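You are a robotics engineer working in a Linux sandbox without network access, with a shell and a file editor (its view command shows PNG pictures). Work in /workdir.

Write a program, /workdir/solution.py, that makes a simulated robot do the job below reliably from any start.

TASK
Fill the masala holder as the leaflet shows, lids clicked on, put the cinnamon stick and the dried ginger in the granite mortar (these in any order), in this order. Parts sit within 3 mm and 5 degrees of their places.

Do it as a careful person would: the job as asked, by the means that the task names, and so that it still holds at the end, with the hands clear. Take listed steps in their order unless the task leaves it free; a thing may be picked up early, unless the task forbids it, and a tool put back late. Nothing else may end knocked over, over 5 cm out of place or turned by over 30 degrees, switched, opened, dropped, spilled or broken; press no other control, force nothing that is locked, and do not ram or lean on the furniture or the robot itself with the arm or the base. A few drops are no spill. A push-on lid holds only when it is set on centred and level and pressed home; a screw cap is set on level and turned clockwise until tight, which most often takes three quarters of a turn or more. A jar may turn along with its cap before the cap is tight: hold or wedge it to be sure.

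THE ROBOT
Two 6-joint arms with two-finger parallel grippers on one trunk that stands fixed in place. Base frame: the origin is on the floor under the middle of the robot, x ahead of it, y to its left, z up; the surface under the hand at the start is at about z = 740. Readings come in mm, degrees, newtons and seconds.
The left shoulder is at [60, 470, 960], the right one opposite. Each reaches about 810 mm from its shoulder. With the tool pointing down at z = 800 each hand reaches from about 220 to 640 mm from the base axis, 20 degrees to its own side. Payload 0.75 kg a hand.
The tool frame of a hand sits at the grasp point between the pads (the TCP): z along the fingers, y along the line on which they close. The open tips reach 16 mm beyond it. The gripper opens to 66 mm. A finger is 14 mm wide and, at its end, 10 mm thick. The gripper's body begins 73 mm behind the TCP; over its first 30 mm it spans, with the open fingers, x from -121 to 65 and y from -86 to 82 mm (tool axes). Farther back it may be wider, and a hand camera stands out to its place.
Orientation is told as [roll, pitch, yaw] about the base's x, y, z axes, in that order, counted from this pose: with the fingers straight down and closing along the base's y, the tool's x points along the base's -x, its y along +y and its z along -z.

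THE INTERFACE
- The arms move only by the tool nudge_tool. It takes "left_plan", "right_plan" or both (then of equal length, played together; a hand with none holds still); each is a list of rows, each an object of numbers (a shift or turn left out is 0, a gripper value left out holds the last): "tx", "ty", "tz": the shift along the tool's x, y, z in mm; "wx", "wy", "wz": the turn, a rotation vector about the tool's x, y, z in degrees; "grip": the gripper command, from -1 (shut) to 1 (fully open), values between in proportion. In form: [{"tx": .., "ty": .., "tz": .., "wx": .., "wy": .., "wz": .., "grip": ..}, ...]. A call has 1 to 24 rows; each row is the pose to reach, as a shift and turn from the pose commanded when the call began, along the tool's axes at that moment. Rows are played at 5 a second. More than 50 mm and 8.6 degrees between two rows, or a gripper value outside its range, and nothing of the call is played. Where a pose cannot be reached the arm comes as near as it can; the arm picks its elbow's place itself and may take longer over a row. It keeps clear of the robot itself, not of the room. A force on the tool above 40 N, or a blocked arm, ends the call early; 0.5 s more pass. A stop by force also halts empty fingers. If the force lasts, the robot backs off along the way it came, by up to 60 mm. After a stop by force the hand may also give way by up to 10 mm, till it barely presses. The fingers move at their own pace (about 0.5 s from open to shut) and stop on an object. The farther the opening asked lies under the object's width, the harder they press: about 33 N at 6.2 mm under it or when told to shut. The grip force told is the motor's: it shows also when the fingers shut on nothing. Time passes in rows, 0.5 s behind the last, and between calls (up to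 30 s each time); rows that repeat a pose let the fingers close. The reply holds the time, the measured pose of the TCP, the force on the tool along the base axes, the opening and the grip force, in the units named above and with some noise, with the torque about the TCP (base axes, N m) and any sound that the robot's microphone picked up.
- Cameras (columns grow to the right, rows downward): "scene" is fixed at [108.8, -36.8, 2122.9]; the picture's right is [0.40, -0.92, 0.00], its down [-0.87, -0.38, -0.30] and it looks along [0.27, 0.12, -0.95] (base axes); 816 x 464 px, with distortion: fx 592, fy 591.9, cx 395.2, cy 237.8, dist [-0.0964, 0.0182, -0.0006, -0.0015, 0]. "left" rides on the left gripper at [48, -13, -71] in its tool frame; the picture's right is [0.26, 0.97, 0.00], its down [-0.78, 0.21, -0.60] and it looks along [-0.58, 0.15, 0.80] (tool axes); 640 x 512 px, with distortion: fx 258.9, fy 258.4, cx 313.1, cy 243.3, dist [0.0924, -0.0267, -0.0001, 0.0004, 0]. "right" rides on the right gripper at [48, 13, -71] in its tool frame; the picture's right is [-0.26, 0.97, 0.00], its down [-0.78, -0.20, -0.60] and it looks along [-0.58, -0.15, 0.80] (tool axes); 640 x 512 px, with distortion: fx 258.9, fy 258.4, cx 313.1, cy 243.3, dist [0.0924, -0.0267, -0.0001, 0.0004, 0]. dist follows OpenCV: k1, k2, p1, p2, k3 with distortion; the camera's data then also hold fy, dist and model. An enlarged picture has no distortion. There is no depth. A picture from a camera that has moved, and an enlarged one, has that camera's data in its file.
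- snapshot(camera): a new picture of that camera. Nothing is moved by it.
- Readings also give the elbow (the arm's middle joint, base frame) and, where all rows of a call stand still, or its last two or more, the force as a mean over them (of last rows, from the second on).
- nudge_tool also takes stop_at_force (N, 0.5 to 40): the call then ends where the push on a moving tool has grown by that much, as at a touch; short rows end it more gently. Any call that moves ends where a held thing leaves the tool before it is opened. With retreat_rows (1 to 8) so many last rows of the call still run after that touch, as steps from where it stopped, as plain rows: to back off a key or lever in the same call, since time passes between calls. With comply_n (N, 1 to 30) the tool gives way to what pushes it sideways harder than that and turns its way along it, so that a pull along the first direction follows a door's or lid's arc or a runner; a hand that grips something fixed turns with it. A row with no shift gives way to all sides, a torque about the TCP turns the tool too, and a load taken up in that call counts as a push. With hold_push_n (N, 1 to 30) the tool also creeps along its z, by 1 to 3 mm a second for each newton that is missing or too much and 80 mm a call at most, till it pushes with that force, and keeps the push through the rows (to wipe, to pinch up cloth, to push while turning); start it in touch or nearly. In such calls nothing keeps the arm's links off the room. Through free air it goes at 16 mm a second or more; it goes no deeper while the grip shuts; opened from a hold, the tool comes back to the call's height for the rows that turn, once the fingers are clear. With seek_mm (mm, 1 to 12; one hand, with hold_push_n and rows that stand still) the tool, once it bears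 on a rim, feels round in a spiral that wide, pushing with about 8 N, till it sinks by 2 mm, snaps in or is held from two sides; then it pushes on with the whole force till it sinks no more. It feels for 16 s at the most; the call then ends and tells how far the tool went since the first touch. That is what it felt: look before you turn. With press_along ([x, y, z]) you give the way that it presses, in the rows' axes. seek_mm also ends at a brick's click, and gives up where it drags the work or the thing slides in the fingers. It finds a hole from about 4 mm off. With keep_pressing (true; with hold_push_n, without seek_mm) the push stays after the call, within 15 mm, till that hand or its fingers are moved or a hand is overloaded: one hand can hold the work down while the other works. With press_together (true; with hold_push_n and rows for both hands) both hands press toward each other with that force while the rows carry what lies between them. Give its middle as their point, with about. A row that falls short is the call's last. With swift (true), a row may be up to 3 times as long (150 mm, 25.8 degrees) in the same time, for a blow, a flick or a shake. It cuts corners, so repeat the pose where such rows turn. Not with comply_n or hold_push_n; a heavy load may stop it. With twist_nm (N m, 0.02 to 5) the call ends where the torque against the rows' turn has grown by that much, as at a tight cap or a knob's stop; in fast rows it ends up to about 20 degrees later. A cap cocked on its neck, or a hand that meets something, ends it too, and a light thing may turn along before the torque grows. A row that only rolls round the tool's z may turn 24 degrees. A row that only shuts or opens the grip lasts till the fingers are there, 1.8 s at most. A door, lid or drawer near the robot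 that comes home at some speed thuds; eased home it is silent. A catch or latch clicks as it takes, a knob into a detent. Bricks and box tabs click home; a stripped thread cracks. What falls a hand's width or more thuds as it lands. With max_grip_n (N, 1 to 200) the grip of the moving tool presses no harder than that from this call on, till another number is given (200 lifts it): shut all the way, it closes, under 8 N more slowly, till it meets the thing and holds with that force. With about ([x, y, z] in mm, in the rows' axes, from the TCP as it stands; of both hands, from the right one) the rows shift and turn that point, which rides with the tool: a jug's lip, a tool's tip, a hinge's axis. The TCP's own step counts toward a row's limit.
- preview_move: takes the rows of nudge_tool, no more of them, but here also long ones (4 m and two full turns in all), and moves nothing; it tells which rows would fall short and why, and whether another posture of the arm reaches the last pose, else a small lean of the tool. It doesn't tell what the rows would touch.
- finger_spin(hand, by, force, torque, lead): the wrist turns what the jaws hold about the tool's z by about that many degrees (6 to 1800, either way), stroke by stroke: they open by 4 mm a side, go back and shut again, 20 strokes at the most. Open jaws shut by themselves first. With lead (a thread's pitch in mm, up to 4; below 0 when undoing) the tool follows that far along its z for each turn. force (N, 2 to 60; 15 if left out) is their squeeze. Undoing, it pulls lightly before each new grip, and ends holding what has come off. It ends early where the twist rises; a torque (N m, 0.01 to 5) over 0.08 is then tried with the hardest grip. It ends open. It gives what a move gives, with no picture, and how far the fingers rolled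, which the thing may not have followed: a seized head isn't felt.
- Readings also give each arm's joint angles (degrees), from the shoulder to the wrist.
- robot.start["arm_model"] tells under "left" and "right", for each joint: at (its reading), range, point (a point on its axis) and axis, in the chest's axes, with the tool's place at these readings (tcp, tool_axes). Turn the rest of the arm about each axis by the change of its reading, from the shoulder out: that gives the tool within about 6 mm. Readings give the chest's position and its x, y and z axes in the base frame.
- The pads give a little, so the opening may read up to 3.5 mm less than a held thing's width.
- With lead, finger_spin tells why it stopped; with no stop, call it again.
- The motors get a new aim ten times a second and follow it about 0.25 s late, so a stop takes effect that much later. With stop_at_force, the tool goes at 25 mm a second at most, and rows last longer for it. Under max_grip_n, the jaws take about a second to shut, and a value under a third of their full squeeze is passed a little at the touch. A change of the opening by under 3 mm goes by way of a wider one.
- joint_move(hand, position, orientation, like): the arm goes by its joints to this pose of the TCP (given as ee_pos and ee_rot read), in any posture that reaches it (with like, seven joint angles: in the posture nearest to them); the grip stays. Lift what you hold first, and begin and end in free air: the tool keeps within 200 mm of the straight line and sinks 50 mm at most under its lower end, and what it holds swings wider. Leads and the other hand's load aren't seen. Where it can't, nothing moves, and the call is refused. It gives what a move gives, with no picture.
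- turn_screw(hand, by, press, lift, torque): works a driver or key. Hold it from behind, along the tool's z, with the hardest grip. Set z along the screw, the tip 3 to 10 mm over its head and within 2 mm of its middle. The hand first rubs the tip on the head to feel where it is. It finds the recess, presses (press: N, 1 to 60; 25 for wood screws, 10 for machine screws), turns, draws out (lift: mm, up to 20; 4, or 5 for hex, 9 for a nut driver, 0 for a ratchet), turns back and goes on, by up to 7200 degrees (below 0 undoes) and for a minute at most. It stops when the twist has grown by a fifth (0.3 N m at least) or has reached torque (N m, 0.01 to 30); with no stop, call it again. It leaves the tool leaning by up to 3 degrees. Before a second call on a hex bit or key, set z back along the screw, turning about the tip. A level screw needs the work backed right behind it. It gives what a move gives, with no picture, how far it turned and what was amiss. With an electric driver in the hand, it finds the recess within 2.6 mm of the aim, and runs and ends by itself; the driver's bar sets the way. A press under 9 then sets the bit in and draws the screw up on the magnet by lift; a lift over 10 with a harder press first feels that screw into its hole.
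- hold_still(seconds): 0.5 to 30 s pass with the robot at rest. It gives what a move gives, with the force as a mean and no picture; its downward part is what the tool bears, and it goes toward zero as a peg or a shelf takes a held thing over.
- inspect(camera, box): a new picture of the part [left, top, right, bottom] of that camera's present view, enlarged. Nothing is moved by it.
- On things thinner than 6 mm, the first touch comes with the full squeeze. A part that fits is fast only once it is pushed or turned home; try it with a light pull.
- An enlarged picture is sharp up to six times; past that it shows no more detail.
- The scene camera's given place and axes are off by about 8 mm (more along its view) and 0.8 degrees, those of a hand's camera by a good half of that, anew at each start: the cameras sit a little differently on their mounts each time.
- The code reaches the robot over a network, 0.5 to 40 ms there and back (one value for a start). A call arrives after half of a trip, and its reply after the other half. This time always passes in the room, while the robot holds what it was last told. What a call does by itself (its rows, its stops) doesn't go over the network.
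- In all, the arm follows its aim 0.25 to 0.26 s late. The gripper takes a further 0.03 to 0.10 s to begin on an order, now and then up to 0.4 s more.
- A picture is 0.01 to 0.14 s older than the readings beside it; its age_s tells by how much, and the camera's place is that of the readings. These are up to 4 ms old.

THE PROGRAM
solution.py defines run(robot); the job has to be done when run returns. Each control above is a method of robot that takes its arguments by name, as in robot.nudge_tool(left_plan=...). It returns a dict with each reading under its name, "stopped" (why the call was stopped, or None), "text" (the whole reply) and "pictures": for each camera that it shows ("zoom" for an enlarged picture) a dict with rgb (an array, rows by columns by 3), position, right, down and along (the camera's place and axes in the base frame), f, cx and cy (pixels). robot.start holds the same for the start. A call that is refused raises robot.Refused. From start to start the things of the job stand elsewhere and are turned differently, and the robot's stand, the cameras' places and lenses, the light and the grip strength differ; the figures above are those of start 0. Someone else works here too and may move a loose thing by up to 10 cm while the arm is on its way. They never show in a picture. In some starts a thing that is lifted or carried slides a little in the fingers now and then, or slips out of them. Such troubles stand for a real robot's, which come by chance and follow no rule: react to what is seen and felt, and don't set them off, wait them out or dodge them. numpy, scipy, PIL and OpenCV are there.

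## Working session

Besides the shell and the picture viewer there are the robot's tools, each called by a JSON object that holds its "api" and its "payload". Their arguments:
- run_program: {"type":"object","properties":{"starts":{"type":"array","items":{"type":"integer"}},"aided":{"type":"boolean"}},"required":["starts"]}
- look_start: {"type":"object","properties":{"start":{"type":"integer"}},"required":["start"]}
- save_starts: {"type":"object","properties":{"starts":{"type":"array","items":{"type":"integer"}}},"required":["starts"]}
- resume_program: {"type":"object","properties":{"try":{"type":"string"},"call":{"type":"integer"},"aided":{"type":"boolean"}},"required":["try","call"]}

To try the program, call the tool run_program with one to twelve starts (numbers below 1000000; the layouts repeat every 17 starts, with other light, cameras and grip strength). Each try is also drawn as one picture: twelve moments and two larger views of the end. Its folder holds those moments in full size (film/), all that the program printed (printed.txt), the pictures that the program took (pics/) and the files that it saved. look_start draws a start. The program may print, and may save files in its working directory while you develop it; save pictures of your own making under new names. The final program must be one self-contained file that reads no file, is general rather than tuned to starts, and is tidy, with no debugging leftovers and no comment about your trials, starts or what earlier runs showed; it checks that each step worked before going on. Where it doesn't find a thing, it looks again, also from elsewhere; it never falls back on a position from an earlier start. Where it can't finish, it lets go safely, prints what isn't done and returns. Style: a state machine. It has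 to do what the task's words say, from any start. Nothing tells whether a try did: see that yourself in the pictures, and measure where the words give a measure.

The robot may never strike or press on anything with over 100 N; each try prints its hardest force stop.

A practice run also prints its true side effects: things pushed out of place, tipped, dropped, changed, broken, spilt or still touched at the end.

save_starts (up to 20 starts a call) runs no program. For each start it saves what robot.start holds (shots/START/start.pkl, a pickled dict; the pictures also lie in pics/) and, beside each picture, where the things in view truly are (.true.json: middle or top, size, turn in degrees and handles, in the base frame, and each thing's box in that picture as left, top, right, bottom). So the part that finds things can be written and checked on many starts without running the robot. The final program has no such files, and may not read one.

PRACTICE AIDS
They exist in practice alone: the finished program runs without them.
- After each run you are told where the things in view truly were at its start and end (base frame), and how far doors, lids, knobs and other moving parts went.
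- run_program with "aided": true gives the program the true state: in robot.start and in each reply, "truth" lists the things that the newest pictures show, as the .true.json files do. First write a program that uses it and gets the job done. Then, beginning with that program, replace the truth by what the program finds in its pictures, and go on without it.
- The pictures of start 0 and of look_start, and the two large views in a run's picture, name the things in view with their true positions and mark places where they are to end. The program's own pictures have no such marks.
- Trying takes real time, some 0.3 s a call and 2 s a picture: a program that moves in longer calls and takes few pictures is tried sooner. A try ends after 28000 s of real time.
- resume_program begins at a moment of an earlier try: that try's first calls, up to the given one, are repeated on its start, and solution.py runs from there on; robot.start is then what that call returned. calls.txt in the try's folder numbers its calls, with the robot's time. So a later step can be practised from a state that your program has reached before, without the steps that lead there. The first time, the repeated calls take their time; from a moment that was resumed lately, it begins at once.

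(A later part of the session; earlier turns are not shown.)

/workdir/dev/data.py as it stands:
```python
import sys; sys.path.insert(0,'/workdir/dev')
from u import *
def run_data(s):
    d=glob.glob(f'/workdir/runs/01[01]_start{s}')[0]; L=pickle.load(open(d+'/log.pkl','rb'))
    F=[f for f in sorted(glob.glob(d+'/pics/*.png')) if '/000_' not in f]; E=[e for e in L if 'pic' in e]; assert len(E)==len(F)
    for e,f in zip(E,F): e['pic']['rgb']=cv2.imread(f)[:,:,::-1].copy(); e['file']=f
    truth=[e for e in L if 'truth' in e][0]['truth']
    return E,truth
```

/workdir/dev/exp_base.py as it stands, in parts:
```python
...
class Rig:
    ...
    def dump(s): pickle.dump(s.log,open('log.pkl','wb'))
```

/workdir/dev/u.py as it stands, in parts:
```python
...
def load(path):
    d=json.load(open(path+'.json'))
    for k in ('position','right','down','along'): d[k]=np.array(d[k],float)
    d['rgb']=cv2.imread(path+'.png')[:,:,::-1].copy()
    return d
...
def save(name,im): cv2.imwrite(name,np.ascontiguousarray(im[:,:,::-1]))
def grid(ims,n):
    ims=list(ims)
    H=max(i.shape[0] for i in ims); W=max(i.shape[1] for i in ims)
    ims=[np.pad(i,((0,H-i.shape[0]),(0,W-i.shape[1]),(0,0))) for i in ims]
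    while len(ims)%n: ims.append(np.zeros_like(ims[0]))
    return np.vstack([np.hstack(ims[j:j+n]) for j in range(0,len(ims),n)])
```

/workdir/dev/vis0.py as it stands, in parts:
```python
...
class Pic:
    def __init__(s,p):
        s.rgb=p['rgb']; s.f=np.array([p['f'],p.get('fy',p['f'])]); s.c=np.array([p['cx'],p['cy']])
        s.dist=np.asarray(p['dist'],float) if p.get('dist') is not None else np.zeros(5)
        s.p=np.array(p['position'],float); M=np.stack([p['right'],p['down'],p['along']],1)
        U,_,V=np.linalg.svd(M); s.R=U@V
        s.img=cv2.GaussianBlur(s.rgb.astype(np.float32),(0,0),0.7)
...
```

View /tmp/m.png

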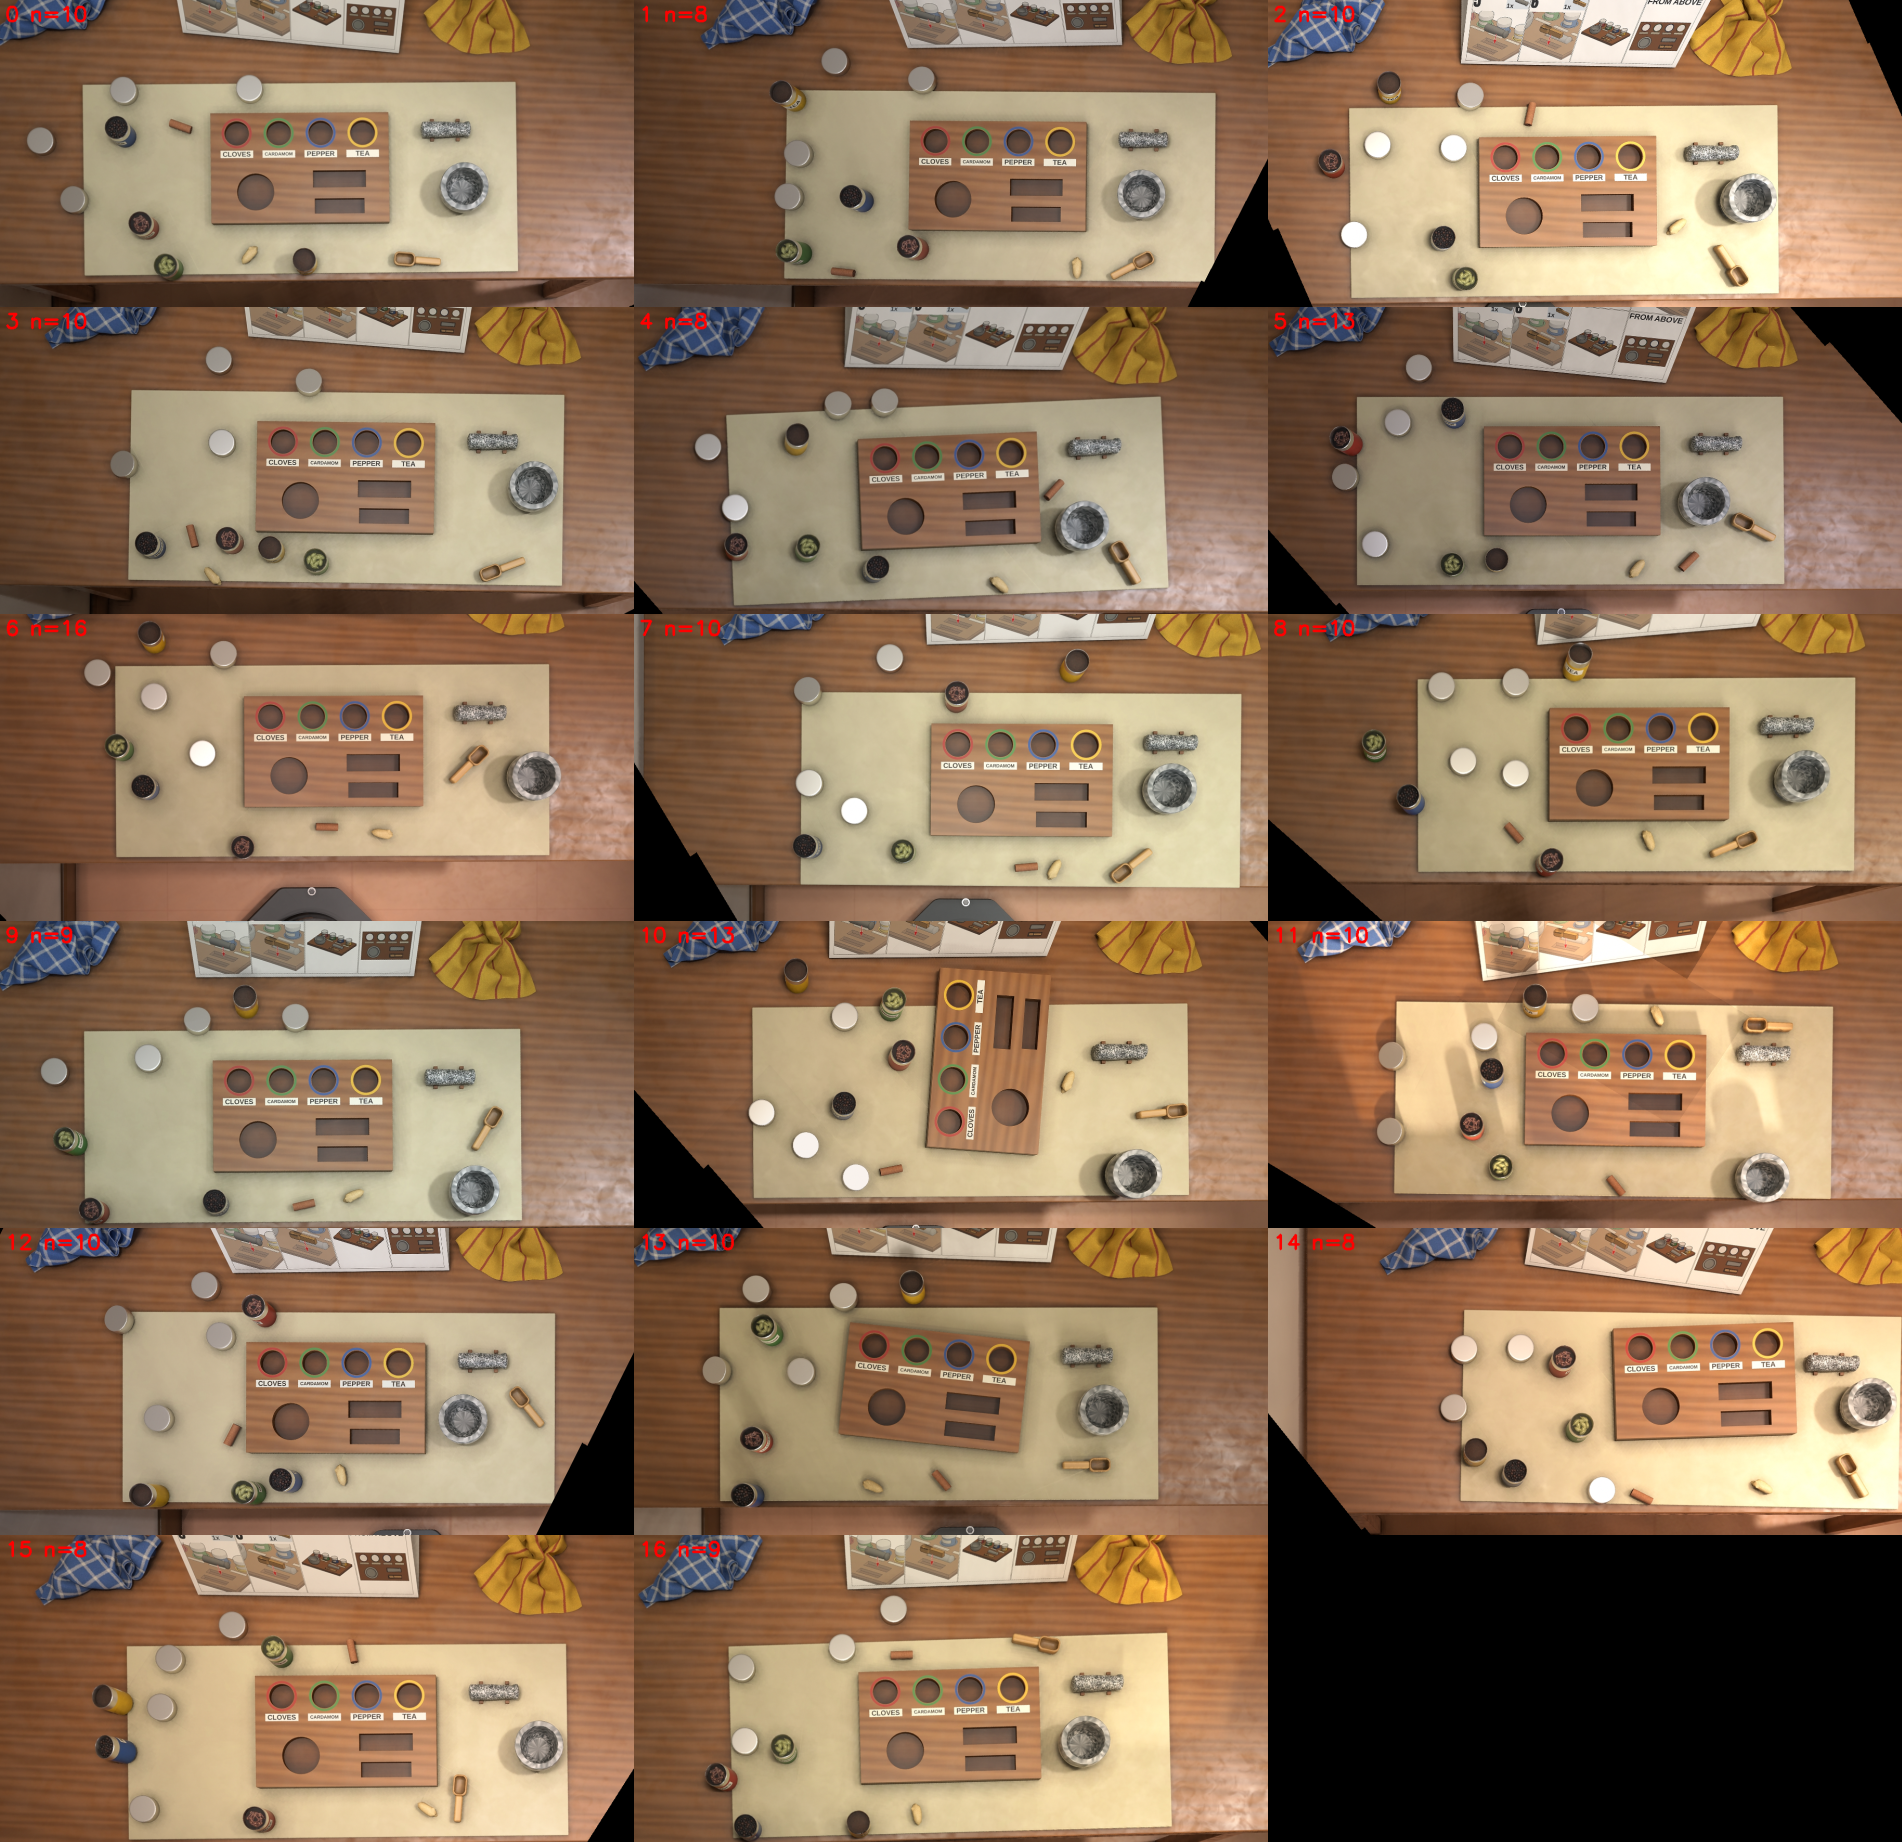

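```bash
cd /workdir; cat > /tmp/v.py <<'E'
from data import *
ims=[]
for s in (2,11,15):
    E,T=run_data(s)
    seen=[]
    for e in E:
        if e['h'] and 'holder' not in e['tag'] and (e['tag'] not in seen or 'lid' in e['tag']):
            seen.append(e['tag']); im=e['pic']['rgb'][110:330,200:440]
            ims.append(im)
save('/tmp/m.png',grid(ims,8))
E
./py /tmp/v.py
```

```text
(no output)
```

View /tmp/m.png

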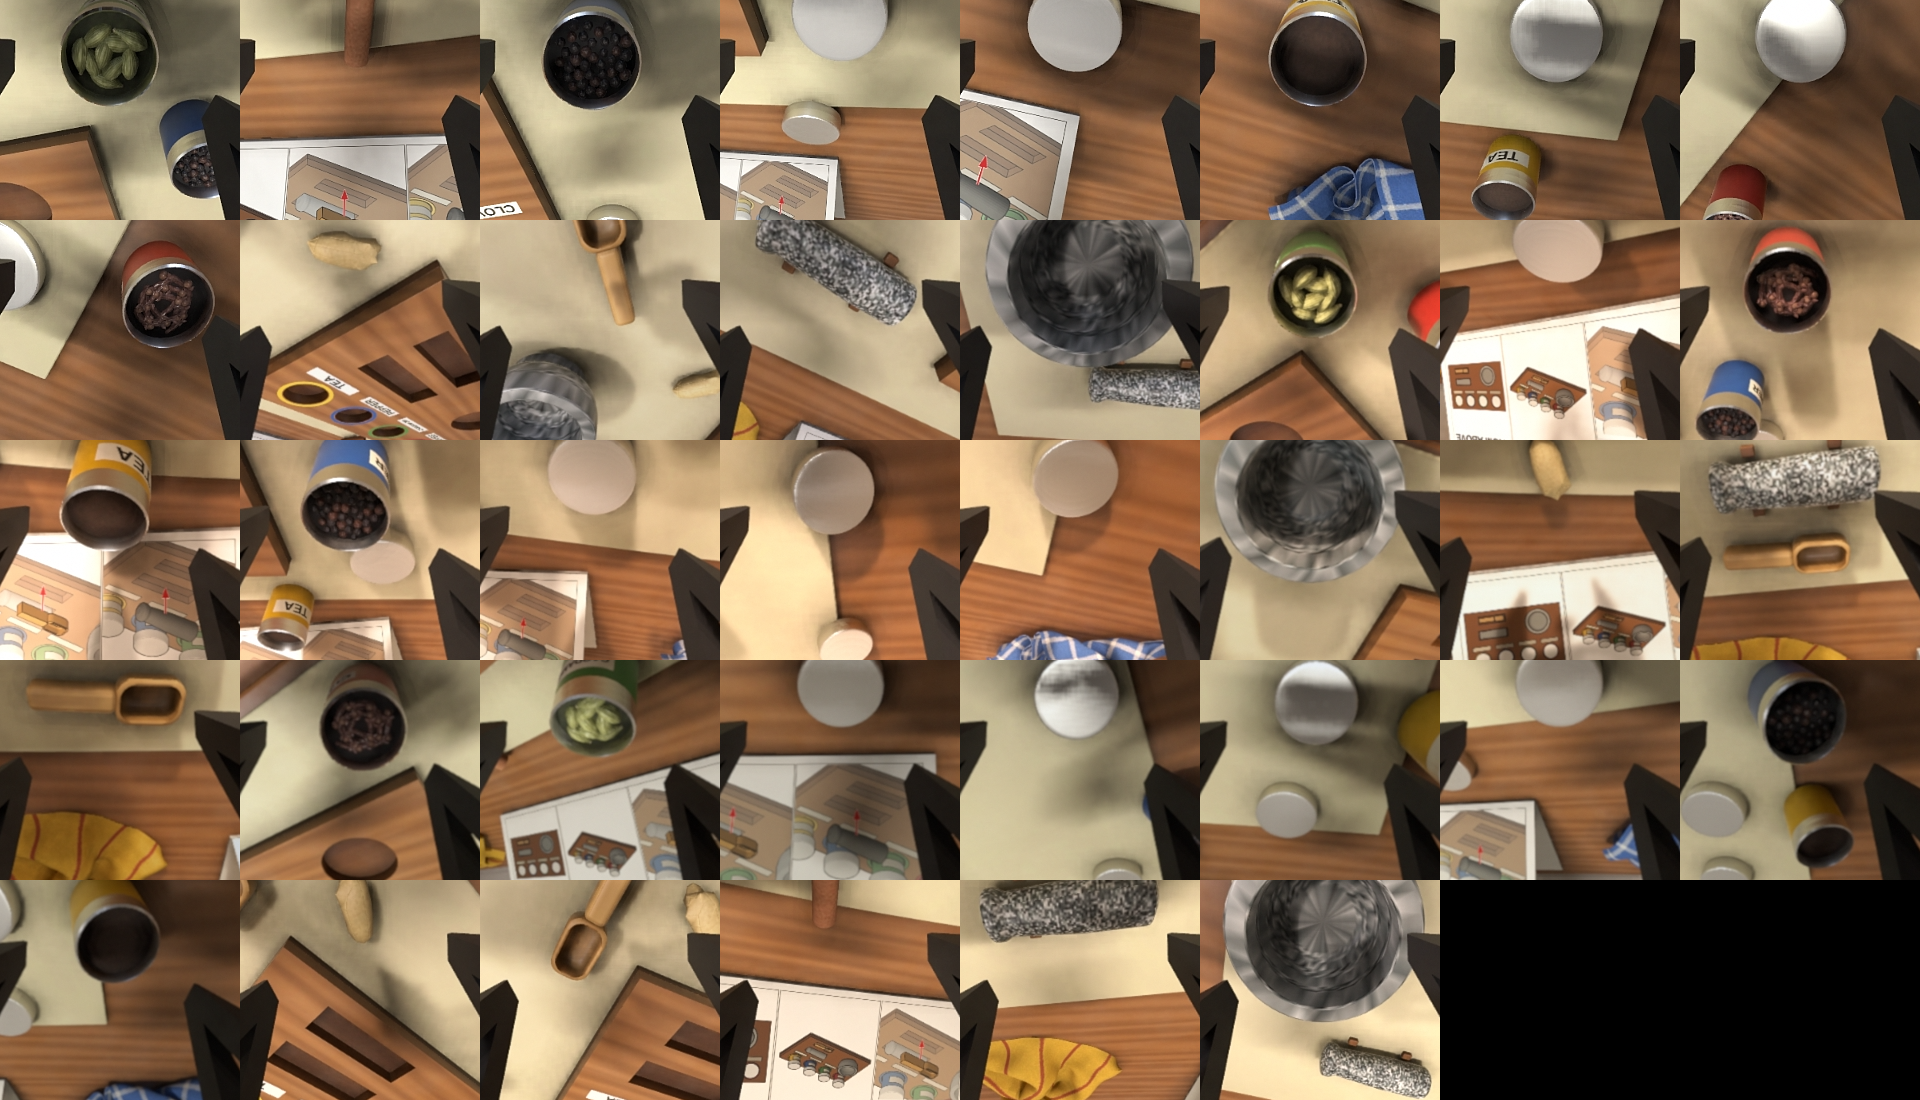

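```bash
mkdir -p /workdir/src; cd /workdir; cat > src/00_geometry.py <<'E'
"""Fill the masala holder as its leaflet shows, then put the cinnamon and the ginger in the mortar.

Lengths are in mm, angles in radians unless a name says otherwise, and poses are 4x4 matrices.
The scene camera finds the things, the hand cameras guide each grasp and each setting down, and
a state machine (class Job) takes the next step from what it sees.
"""
import itertools
from dataclasses import dataclass

import cv2
import numpy as np
from scipy import ndimage
from scipy.spatial.transform import Rotation

cv2.setNumThreads(1)

# ---------------------------------------------------------------- geometry

DEG = np.pi / 180
UP = np.array([0.0, 0.0, 1.0])


def pose(position=(0, 0, 0), rotation=None):
    matrix = np.eye(4)
    matrix[:3, 3] = position
    if rotation is not None:
        matrix[:3, :3] = rotation
    return matrix


def turn(vector):
    return cv2.Rodrigues(np.asarray(vector, float))[0]


def rot_z(angle):
    c, s = np.cos(angle), np.sin(angle)
    return np.array([[c, -s, 0], [s, c, 0], [0, 0, 1]])


def rot_y(angle):
    c, s = np.cos(angle), np.sin(angle)
    return np.array([[c, 0, s], [0, 1, 0], [-s, 0, c]])


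def flat(x, y, z, yaw=0.0):
    return pose((x, y, z), rot_z(yaw))


def inverse(matrix):
    back = matrix[:3, :3].T
    return pose(-back @ matrix[:3, 3], back)


def apply(matrix, points):
    return np.asarray(points, float) @ matrix[:3, :3].T + matrix[:3, 3]


def shifted(matrix, shift):
    return pose(matrix[:3, 3] + shift, matrix[:3, :3])


def step(six):
    """The pose made of a shift and a rotation vector."""
    return pose(six[:3], turn(six[3:]))


def as_step(matrix):
    return np.r_[matrix[:3, 3], Rotation.from_matrix(matrix[:3, :3]).as_rotvec()]


def between(first, second, part):
    swing = as_step(inverse(first) @ second)[3:]
    return pose(first[:3, 3] + part * (second[:3, 3] - first[:3, 3]), first[:3, :3] @ turn(part * swing))


def unit(vector):
    return vector / (np.linalg.norm(vector, axis=-1, keepdims=True) + 1e-12)


def wrap(angle):
    return (angle + np.pi) % (2 * np.pi) - np.pi


def yaw_of(matrix):
    return np.arctan2(matrix[1, 0], matrix[0, 0])


def lean_of(matrix):
    return np.arccos(np.clip(matrix[2, 2], -1, 1))


def apart(first, second):
    """The level distance between two poses."""
    return float(np.linalg.norm(first[:2, 3] - second[:2, 3]))


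def spread(shift, tilt_deg):
    """Six standard deviations from those of a shift and of a turn."""
    return np.r_[np.broadcast_to(shift, 3), np.broadcast_to(tilt_deg, 3) * DEG]

E
cat > src/10_picture.py <<'E'

# ---------------------------------------------------------------- pictures and outline fitting

BINS = 12


class Picture:
    """A picture with its lens, its camera's pose and maps of its edges."""

    def __init__(self, rgb, focal, centre, camera, distortion=None):
        self.rgb, self.camera = rgb, camera
        self.focal, self.centre = np.asarray(focal, float), np.asarray(centre, float)
        self.distortion = np.zeros(5) if distortion is None else np.asarray(distortion, float)
        self.smooth = cv2.GaussianBlur(rgb.astype(np.float32), (0, 0), 0.7)
        self.maps = {}

    @classmethod
    def of(cls, data):
        left, _, right = np.linalg.svd(np.stack([data["right"], data["down"], data["along"]], 1))
        return cls(data["rgb"], (data["f"], data.get("fy") or data["f"]), (data["cx"], data["cy"]),
                   pose(data["position"], left @ right), data.get("dist"))

    def pixels(self, points):
        """Project points that are given in the camera's frame."""
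        depth = np.maximum(points[..., 2], 1e-3)
        x, y = points[..., 0] / depth, points[..., 1] / depth
        k1, k2, p1, p2, _ = self.distortion
        r2 = np.minimum(x * x + y * y, 2.8)
        gain = 1 + k1 * r2 + k2 * r2 * r2
        bent = [x * gain + 2 * p1 * x * y + p2 * (r2 + 2 * x * x), y * gain + p1 * (r2 + 2 * y * y) + 2 * p2 * x * y]
        return np.stack(bent, -1) * self.focal + self.centre

    def project(self, points):
        return self.pixels(apply(inverse(self.camera), points))

    def ground(self, pixel, height):
        """The point at this height that an undistorted pixel shows."""
        ray = self.camera[:3, :3] @ np.r_[(np.asarray(pixel) - self.centre) / self.focal, 1]
        return self.camera[:3, 3] + ray * (height - self.camera[2, 3]) / ray[2]

    def inside(self, pixels, margin=4):
        return ((pixels > margin) & (pixels < np.array(self.rgb.shape[1::-1]) - 1 - margin)).all(-1)

    def sample(self, pixels):
        table = np.atleast_2d(pixels.reshape(-1, pixels.shape[-2], 2)).astype(np.float32)
        found = cv2.remap(self.smooth, table, None, cv2.INTER_LINEAR, borderMode=cv2.BORDER_REPLICATE)
        return found.reshape(*pixels.shape[:-1], 3)

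    def edge_maps(self, shrink):
        """For each direction, how clearly an edge of that direction runs through each cell (0..255)."""
        if shrink not in self.maps:
            rows, columns = self.rgb.shape[0] // shrink, self.rgb.shape[1] // shrink
            small = cv2.resize(self.smooth[:rows * shrink, :columns * shrink], (columns, rows), interpolation=cv2.INTER_AREA)
            tones = tone(small)
            dx, dy = (cv2.Sobel(tones, cv2.CV_32F, *order, scale=0.25) for order in ((1, 0), (0, 1)))
            xx, yy, xy = (cv2.transform(a * b, np.ones((1, 3))) for a, b in ((dx, dx), (dy, dy), (dx, dy)))
            total = xx + yy + 1e-9
            strength = total / (total + 0.12 ** 2)
            maps = []
            for angle in np.arange(BINS) * 2 * np.pi / BINS:
                match = ((xx - yy) * np.float32(np.cos(angle)) + xy * np.float32(2 * np.sin(angle))) / total
                maps.append((255 * strength * np.clip(3 * match - 1.8, 0, 1)).astype(np.uint8))
            self.maps[shrink] = np.stack(maps)
        return self.maps[shrink]


def tone(rgb):
    """Log brightness and two log colour ratios: a change of light moves only the first."""
    red, green, blue = np.moveaxis(np.log(np.asarray(rgb, np.float32) + 12), -1, 0)
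    return np.stack([(red + green + blue) / 3, 2 * (red - green), 2 * (green - blue)], -1)


@dataclass
class Outline:
    """Points on a thing's edges, the direction across each edge, and the change of colour along that."""
    points: np.ndarray
    along: np.ndarray
    across: np.ndarray
    change: np.ndarray

    def __add__(self, other):
        return Outline(*(np.vstack(pair) for pair in zip(vars(self).values(), vars(other).values())))

    def __getitem__(self, chosen):
        return Outline(*(part[chosen] for part in vars(self).values()))

    def moved(self, matrix):
        back = matrix[:3, :3].T
        return Outline(apply(matrix, self.points), self.along @ back, self.across @ back, self.change)


ANY_CHANGE, DARKER, BRIGHTER = (0, 0, 0), (-1, -1, -1), (1, 1, 1)


def make_outline(points, along, across, change):
    spread_out = (np.broadcast_to(unit(np.asarray(part, float)), points.shape) for part in (along, across, change))
    return Outline(points, *spread_out)


def circle(centre, radius, change=ANY_CHANGE, spacing=3.0):
    angles = np.linspace(0, 2 * np.pi, int(2 * np.pi * radius / spacing), endpoint=False)
    out = np.stack([np.cos(angles), np.sin(angles), 0 * angles], 1)
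    return make_outline(np.asarray(centre) + radius * out, np.cross(UP, out), -out, change)


def line(first, last, across, change=ANY_CHANGE, spacing=3.0):
    first, last = np.asarray(first, float), np.asarray(last, float)
    count = max(1, round(np.linalg.norm(last - first) / spacing))
    parts = (np.arange(count)[:, None] + 0.5) / count
    return make_outline(first + parts * (last - first), last - first, across, change)


def rectangle(centre, length, width, change=ANY_CHANGE, spacing=3.0, corner=1.0):
    sides = []
    for out, half, half_side in (((1, 0, 0), length / 2, width / 2), ((0, 1, 0), width / 2, length / 2)):
        for sign in (1, -1):
            middle, side = centre + sign * half * np.array(out), np.cross(UP, out) * (half_side - corner)
            sides.append(line(middle - side, middle + side, -sign * np.array(out), change, spacing))
    return sum(sides[1:], sides[0])


def draw(picture, outline):
    """Pixels and pixel normals of an outline that is given in the camera's frame."""
    pixels = picture.pixels(outline.points)
    tangent = picture.pixels(outline.points + 0.2 * outline.along) - pixels
    normals = unit(tangent[:, ::-1] * [-1, 1])
    inward = picture.pixels(outline.points + 0.2 * outline.across) - pixels
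    return pixels, normals * np.where((normals * inward).sum(1) < 0, -1, 1)[:, None]


def direction_bins(normals):
    return np.round(np.arctan2(normals[:, 1], normals[:, 0]) / np.pi * BINS).astype(int) % BINS


def edge_scores(picture, outline, shifts, shrink):
    """How well an outline (camera frame) lies on edges after each of these shifts (0..1)."""
    maps = picture.edge_maps(shrink)
    bins = direction_bins(draw(picture, outline)[1])
    cells = np.floor((picture.pixels(outline.points + shifts[:, None]) + 0.5) / shrink).astype(int)
    cells = np.clip(cells, 0, np.array(maps.shape[:0:-1]) - 1)
    return maps[bins, cells[..., 1], cells[..., 0]].mean(1) / 255


def nearest_edges(picture, pixels, normals, change, reach):
    """The offset along each normal to the best edge within reach, and whether there is one."""
    offsets = np.arange(-reach - 2, reach + 3.0)
    profile = picture.sample(pixels[:, None] + offsets[None, :, None] * normals[:, None])
    slope = profile[:, 2:] - profile[:, :-2]
    size = np.linalg.norm(slope, axis=-1)
    signed = (slope * change[:, None]).sum(-1)
    free = ~change.any(1)[:, None]
    height = np.where(free, size, signed)
    tones = tone(profile)
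    contrast = np.linalg.norm(tones[:, 2:] - tones[:, :-2], axis=-1) * (free | (signed > 0.6 * size))
    middle = height[:, 1:-1]
    peak = (middle >= height[:, 2:]) & (middle > height[:, :-2])
    contrast = contrast[:, 1:-1] * peak
    best = (contrast / (contrast + 0.12) * np.exp(-0.5 * (offsets[2:-2] / reach) ** 2)).argmax(1)
    rows = np.arange(len(best))
    before, top, after = (height[rows, best + k] for k in range(3))
    fine = np.clip(0.5 * (before - after) / (before - 2 * top + after - 1e-9), -0.5, 0.5)
    return best - reach + fine, contrast[rows, best]


@dataclass
class Fit:
    pose: np.ndarray
    information: np.ndarray
    support: float
    count: int


def fit_outline(picture, outline_at, guess, frame, sigma, start=None, reaches=(6, 4, 3, 2, 2)):
    """Lay a thing's outline on the picture's edges.

    outline_at(pose) gives the visible outline in the world. The thing moves from the guess by a
    step along and about the frame's axes, which is expected to be as large as sigma.
    """
    to_camera = inverse(picture.camera) @ frame
    from_frame = inverse(frame) @ guess
    six = np.zeros(6) if start is None else np.array(start, float)
    prior = np.diag(1 / np.asarray(sigma) ** 2)
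    for reach in reaches:
        local = outline_at(frame @ step(six) @ from_frame).moved(inverse(frame @ step(six)))
        seen = local.moved(to_camera @ step(six))
        local = local[picture.inside(picture.pixels(seen.points)) & (seen.points[:, 2] > 15)]
        if len(local.points) < 8:
            return Fit(guess, np.zeros((6, 6)), 0.0, 0)
        pixels, normals = draw(picture, local.moved(to_camera @ step(six)))
        offsets, contrast = nearest_edges(picture, pixels, normals, local.change, reach)
        clear = np.clip(contrast / 0.06 - 0.5, 0, 1)

        def misses(values):
            moved = picture.pixels(apply(to_camera @ step(values), local.points))
            return offsets - ((moved - pixels) * normals).sum(1)

        slopes = np.stack([(offsets - misses(six + d)) / d.sum() for d in np.diag([0.01] * 3 + [1e-4] * 3)], 1)
        for _ in range(4):
            miss = misses(six)
            weights = clear / (1 + (miss / (0.35 * reach)) ** 2) ** 2
            information = slopes.T @ (slopes * weights[:, None])
            six = six + np.linalg.solve(information + prior, slopes.T @ (weights * miss) - prior @ six)
    on_edge = clear * (np.abs(misses(six)) < 1.0)
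    return Fit(frame @ step(six) @ from_frame, information, float(on_edge.mean()), int(on_edge.sum()))


def search_outline(picture, outline_at, guess, frame, sigma, ranges, shrink=2, tries=3):
    """Try a grid of steps (one range for each of the six), then fit from the best few of them."""
    shifts = np.array(list(itertools.product(*ranges[:3])), float)
    to_camera = inverse(picture.camera)
    from_frame = inverse(frame) @ guess
    steps, scores = [], []
    for swing in itertools.product(*ranges[3:]):
        outline = outline_at(frame @ pose(rotation=turn(swing)) @ from_frame).moved(to_camera)
        outline = outline[picture.inside(picture.pixels(outline.points))]
        if len(outline.points) >= 8:
            outline = outline[::1 + len(outline.points) // 110]
            scores.append(edge_scores(picture, outline, shifts @ (to_camera @ frame)[:3, :3].T, shrink))
            steps.append(np.c_[shifts, np.tile(swing, (len(shifts), 1))])
    best = Fit(guess, np.zeros((6, 6)), 0.0, 0)
    if steps:
        steps = np.vstack(steps)
        scores = np.concatenate(scores) - 0.004 * ((steps / sigma) ** 2).sum(1)
        for _ in range(tries):
            start = steps[scores.argmax()]
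            fit = fit_outline(picture, outline_at, guess, frame, sigma, start, (2 * shrink, shrink + 1, 3, 2, 2))
            best = max(best, fit, key=lambda each: each.support)
            scores[np.linalg.norm((steps - start) / spread(3.5, 7), axis=1) < 1] = -1
    return best

E
cat > dev/build.py <<'E'
import glob,sys
src=''.join(open(f).read() for f in sorted(glob.glob('/workdir/src/*.py')))
open('/workdir/dev/sol.py','w').write(src)
E
cat > src/20_things.py <<'E'

# ---------------------------------------------------------------- the things

TABLE_TOP, BOARD_TOP, HOLDER_TOP = 740.0, 746.0, 766.0
BOARD_SIZE, HOLDER_SIZE = (840.0, 370.0), (340.0, 210.0)

# The holder's frame lies in the middle of its top: x runs from the cloves to the tea, y to the wells.
SPICES = ("clove", "cardamom", "pepper", "tea")
WELLS = dict(zip(SPICES, ((-120, 66), (-40, 66), (40, 66), (120, 66))))
RING_COLOURS = dict(zip(SPICES, ((178, 76, 72), (95, 148, 88), (82, 106, 168), (232, 190, 75))))
TEAK = np.array([165.0, 115, 80])
MORTAR_RECESS, PESTLE_SLOT, SCOOP_SLOT = (-85, -46), (75, -22), (75, -74)


def holder_outline():
    deeper = (-1, -0.6, -0.3)
    outline = (circle((*MORTAR_RECESS, 0), 35.5, deeper, 4) + rectangle((*PESTLE_SLOT, 0), 101, 32.5, deeper, 4)
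               + rectangle((*SCOOP_SLOT, 0), 95, 29, deeper, 4))
    for spice, (x, y) in WELLS.items():
        outline += circle((x, y, 0), 28.6, RING_COLOURS[spice] - TEAK, 4)
        outline += rectangle((x, y - 40, 0), 62, 14, (1, 1.3, 1.5), 4)
    return outline


HOLDER_OUTLINE = holder_outline()

E
cat > src/30_survey.py <<'E'

# ---------------------------------------------------------------- the survey from above

AREA = ((205.0, 835.0), (-595.0, 665.0))
GRAIN = 0.7


def zoom_boxes(scene):
    """Boxes of the scene picture whose enlargements cover the work area."""
    (x0, x1), (y0, y1) = AREA
    grid = np.stack(np.meshgrid(np.arange(x0, x1 + 1, 10), np.arange(y0, y1 + 1, 10), BOARD_TOP), -1)
    pixels = scene.project(grid.reshape(-1, 3))
    pixels = pixels[scene.inside(pixels, 0)]
    width = 16 * round(scene.focal[0] * 0.42 / 16)
    size = np.array([width, width * 9 // 16])
    limit = np.array(scene.rgb.shape[1::-1]) - size

    def corners(values, length):
        count = int(np.ceil(np.ptp(values) / (length - 8)))
        return np.linspace(values.min(), values.max() - length, count)

    boxes = []
    for top in corners(pixels[:, 1], size[1]):
        band = pixels[(pixels[:, 1] >= top) & (pixels[:, 1] <= top + size[1])]
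        for left in corners(band[:, 0], size[0]):
            corner = np.clip([left, top], 0, limit).astype(int)
            boxes.append([int(value) for value in (*corner, *(corner + size))])
    return boxes


def stitch(tiles):
    """Join enlargements into one picture that looks straight down from the same point."""
    (x0, x1), (y0, y1) = AREA
    size = (round((y1 - y0) / GRAIN), round((x1 - x0) / GRAIN))
    eye = tiles[0].camera[:3, 3]
    camera = pose(eye, [[0, -1, 0], [-1, 0, 0], [0, 0, -1]])
    focal, centre = (eye[2] - BOARD_TOP) / GRAIN, ((y1 - eye[1]) / GRAIN, (x1 - eye[0]) / GRAIN)
    rgb = np.zeros((size[1], size[0], 3), np.uint8)
    lens = np.array([[focal, 0, centre[0]], [0, focal, centre[1]], [0, 0, 1]])
    for tile in tiles:
        tile_lens = np.array([[tile.focal[0], 0, tile.centre[0]], [0, tile.focal[1], tile.centre[1]], [0, 0, 1]])
        warp = lens @ camera[:3, :3].T @ tile.camera[:3, :3] @ np.linalg.inv(tile_lens)
        cv2.warpPerspective(tile.rgb, warp, size, rgb, cv2.INTER_LINEAR, cv2.BORDER_TRANSPARENT)
    return Picture(rgb, (focal, focal), centre, camera)


def scan(top, outline, height, yaws, shrink):
    """Slide a level outline over the top view; gives the best score and its yaw at each cell."""
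    maps = top.edge_maps(shrink)
    origin = top.ground(np.array(top.rgb.shape[1::-1]) / 2, height)
    pad = int(np.linalg.norm(outline.points, axis=1).max() * 1.15 / GRAIN / shrink) + 2
    padded = np.pad(maps, ((0, 0), (pad, pad), (pad, pad))).astype(np.uint16)
    rows, columns = maps.shape[1:]
    best, best_yaw = np.zeros((rows, columns), np.uint16), np.zeros((rows, columns), np.float32)
    for yaw in yaws:
        pixels, normals = draw(top, outline.moved(inverse(top.camera) @ flat(*origin, yaw)))
        cells = np.round((pixels - top.project(origin)) / shrink).astype(int) + pad
        total = np.zeros_like(best)
        for (column, row), index in zip(cells, direction_bins(normals)):
            total += padded[index, row:row + rows, column:column + columns]
        best_yaw[total > best] = yaw
        np.maximum(best, total, out=best)
    return best / np.float32(255 * len(outline.points)), best_yaw


def likely_poses(top, outline, height, yaws, shrink, count, gap):
    """The poses at which a level outline scores best, at least gap apart."""
    scores, best_yaw = scan(top, outline, height, yaws, shrink)
    for _ in range(count):
        row, column = np.unravel_index(scores.argmax(), scores.shape)
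        pixel = (np.array([column, row]) + 0.5) * shrink - 0.5
        yield flat(*top.ground(pixel, height), best_yaw[row, column])
        cv2.circle(scores, (int(column), int(row)), int(gap / GRAIN / shrink), 0, -1)

E
cat > /tmp/v.py <<'E'
import build,time
from data import *
from sol import *
np.set_printoptions(precision=2,suppress=True,linewidth=170)
out={}
for s in range(17):
    E,T=run_data(s); t0=time.time()
    top=stitch([Picture.of(e['pic']) for e in E if e['tag']=='tile']); t1=time.time()
    c=list(likely_poses(top,HOLDER_OUTLINE[::4],HOLDER_TOP,np.arange(0,360,2)*DEG,4,3,30)); t2=time.time()
    fs=[fit_outline(top,HOLDER_OUTLINE.moved,g,g,spread((20,20,25),(.8,.8,3)),reaches=(8,6,4,3,2,2)) for g in c]
    f=max(fs,key=lambda f:f.support); t=T[0]
    print(s,[round(x.support,2) for x in fs],f.pose[:3,3]-t['centre']-[0,0,10],(yaw_of(f.pose)/DEG-t['yaw']).round(1),(lean_of(f.pose)/DEG).round(2),np.sqrt(np.diag(np.linalg.inv(f.information)))*[1,1,1,57,57,57],np.diff([t0,t1,t2,time.time()]))
    out[s]=(top.rgb,top.focal,top.centre,top.camera,f.pose,T)
pickle.dump(out,open('/tmp/tops.pkl','wb'))
E
./py /tmp/v.py
```

```text
0 [1.0, 0.3, 0.34] [-3.45 16.67 -5.97] 0.6 0.51 [0.1  0.25 0.9  0.2  0.19 0.05] [2.92 0.61 0.07]
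1 [1.0, 0.31, 0.35] [-14.32  -6.55 -15.2 ] -0.5 0.54 [0.2  0.2  0.95 0.19 0.16 0.04] [1.1  0.58 0.06]
2 [1.0, 0.33, 0.36] [  4.43  16.36 -11.23] 0.6 0.73 [0.2  0.15 0.72 0.17 0.14 0.04] [0.88 0.67 0.08]
3 [1.0, 0.3, 0.34] [ -6.31 -21.97  -3.73] -0.9 0.67 [0.08 0.23 0.89 0.22 0.21 0.05] [0.85 0.66 0.08]
4 [1.0, 0.34, 0.32] [ 3.06 -4.28 -2.1 ] -0.7 0.46 [0.26 0.27 0.95 0.16 0.14 0.05] [0.16 0.65 0.09]
5 [1.0, 0.32, 0.35] [-10.17   7.17 -17.33] 0.1 0.27 [0.1  0.14 0.69 0.23 0.19 0.04] [0.92 0.59 0.07]
6 [1.0, 0.3, 0.35] [ 7.42  2.52 -2.02] 0.2 0.64 [0.09 0.12 0.7  0.28 0.22 0.04] [1.65 0.67 0.08]
7 [1.0, 0.3, 0.34] [11.89 -5.65 10.6 ] -0.4 0.77 [0.1  0.12 0.66 0.25 0.2  0.04] [0.25 0.6  0.08]
8 [1.0, 0.32, 0.35] [19.1  -3.04  4.32] 0.1 1.04 [0.29 0.33 0.91 0.13 0.12 0.05] [0.22 0.66 0.07]
9 [1.0, 0.29, 0.34] [-5.33 10.06  5.32] 0.3 0.07 [0.07 0.22 0.88 0.22 0.21 0.05] [0.18 0.62 0.1 ]
10 [1.0, 0.36, 0.33] [-6.36 -4.04  0.79] 0.8 0.14 [0.23 0.22 0.71 0.12 0.13 0.04] [0.59 0.66 0.07]
11 [1.0, 0.34, 0.34] [-2.64 -5.73  5.16] 0.2 0.28 [0.13 0.18 0.69 0.18 0.16 0.05] [0.22 0.71 0.08]
12 [1.0, 0.34, 0.35] [-2.95  8.02 -5.13] 0.8 0.43 [0.21 0.17 0.72 0.16 0.13 0.03] [0.8  0.84 0.1 ]
13 [1.0, 0.35, 0.32] [-0.32  4.77  8.73] -0.0 0.33 [0.08 0.15 0.69 0.25 0.2  0.04] [0.37 0.57 0.07]
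14 [1.0, 0.35, 0.33] [-12.34 -13.33   4.51] -0.2 0.58 [0.34 0.29 0.92 0.13 0.11 0.04] [0.27 0.67 0.07]
15 [1.0, 0.32, 0.35] [-8.85 20.79  9.21] 0.6 0.84 [0.22 0.23 0.94 0.18 0.16 0.04] [0.2  0.62 0.07]
16 [1.0, 0.34, 0.32] [  0.39 -11.7   10.51] 1.4 1.04 [0.11 0.26 0.88 0.19 0.18 0.05] [0.75 0.51 0.07]
```

```bash
cd /workdir; cat > dev/tops.py <<'E'
import build
from data import *
from sol import *
np.set_printoptions(precision=2,suppress=True,linewidth=170)
def true_fix(cam,H,T):
    """world correction that puts the fitted holder on the true one"""
    t=T[0]; return flat(t['centre'][0],t['centre'][1],766,t['yaw']*DEG)@inverse(H)
TOPS=pickle.load(open('/tmp/tops.pkl','rb'))
def top_of(s):
    rgb,f,c,cam,H,T=TOPS[s]; return Picture(rgb,f,c,true_fix(cam,H,T)@cam),T
def rectify(pic,F,w,h,k,rgb=None):
    xs=np.arange(-w,w,1/k); ys=-np.arange(-h,h,1/k); X=np.stack(np.broadcast_arrays(xs[None,:],ys[:,None],0.),-1)
    uv=pic.project(apply(F,X)).astype(np.float32); return cv2.remap(pic.rgb,uv[...,0],uv[...,1],cv2.INTER_CUBIC)
def ticks(im,w,h,k,d=10):
    for x in range(-(w//d)*d,w+1,d):
        for y in range(-(h//d)*d,h+1,d): cv2.circle(im,(int((x+w)*k),int((y+h)*k)),2 if x==0 or y==0 else 1,(0,0,255),-1)
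    return im
E
cat > /tmp/v.py <<'E'
from tops import *
ims=[]
for name,z,w,h in (('scoop',760,55,22),('pestle',760,55,22),('cinn',754,55,22),('ginger',754,55,22)):
    L=[]
    for s in range(17):
        top,T=top_of(s); t=[t for t in T if name in t['name']][0]
        L.append((np.linalg.norm(top.camera[:2,3]-t['centre'][:2]),s,t))
    for d,s,t in sorted(L,key=lambda l:l[0])[:2]:
        E,T=run_data(s); fix=true_fix(*TOPS[s][3:])
        tiles=[Picture.of(e['pic']) for e in E if e['tag']=='tile']
        for p in tiles: p.camera=fix@p.camera
        F=flat(*t['centre'][:2],z,t['yaw']*DEG); p=min(tiles,key=lambda p:np.abs((p.project(F[:3,3])-p.centre)/p.centre).max())
        ims.append(ticks(rectify(p,F,w,h,7),w,h,7)); print(name,s,round(d))
save('/tmp/m.png',grid(ims,2))
E
./py /tmp/v.py
```

```text
scoop 1 121
scoop 15 211
pestle 12 298
pestle 1 353
cinn 13 62
cinn 6 130
ginger 13 170
ginger 1 195
```

View /tmp/m.png

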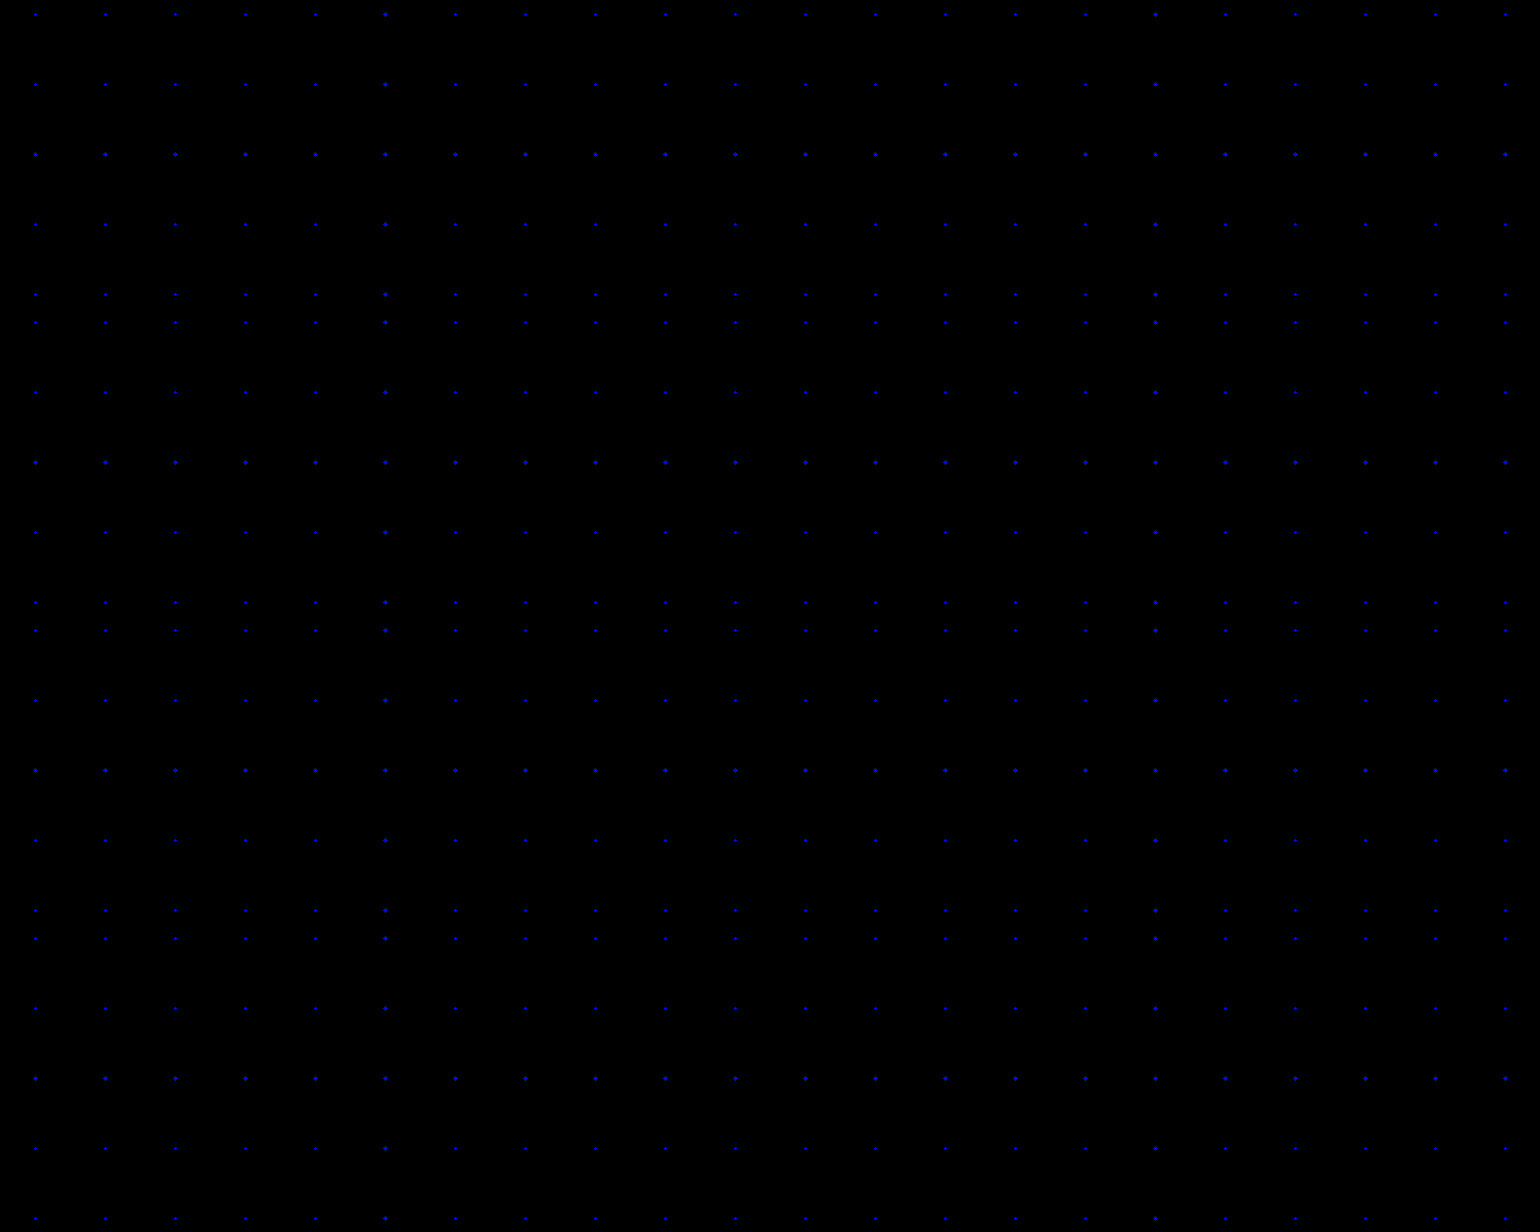

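```bash
cd /workdir; sed -i 's|np.abs((p.project(F\[:3,3\])-p.centre)/p.centre).max()|np.abs(p.project(F[:3,3])/[408,230]-1).max()|' /tmp/v.py; sed -i 's/ims.append(ticks(rectify(p,F,w,h,7),w,h,7))/ims.append(ticks(rectify(p,F,w,h,6),w,h,6))/' /tmp/v.py; ./py /tmp/v.py >/dev/null
```

```text
(no output)
```

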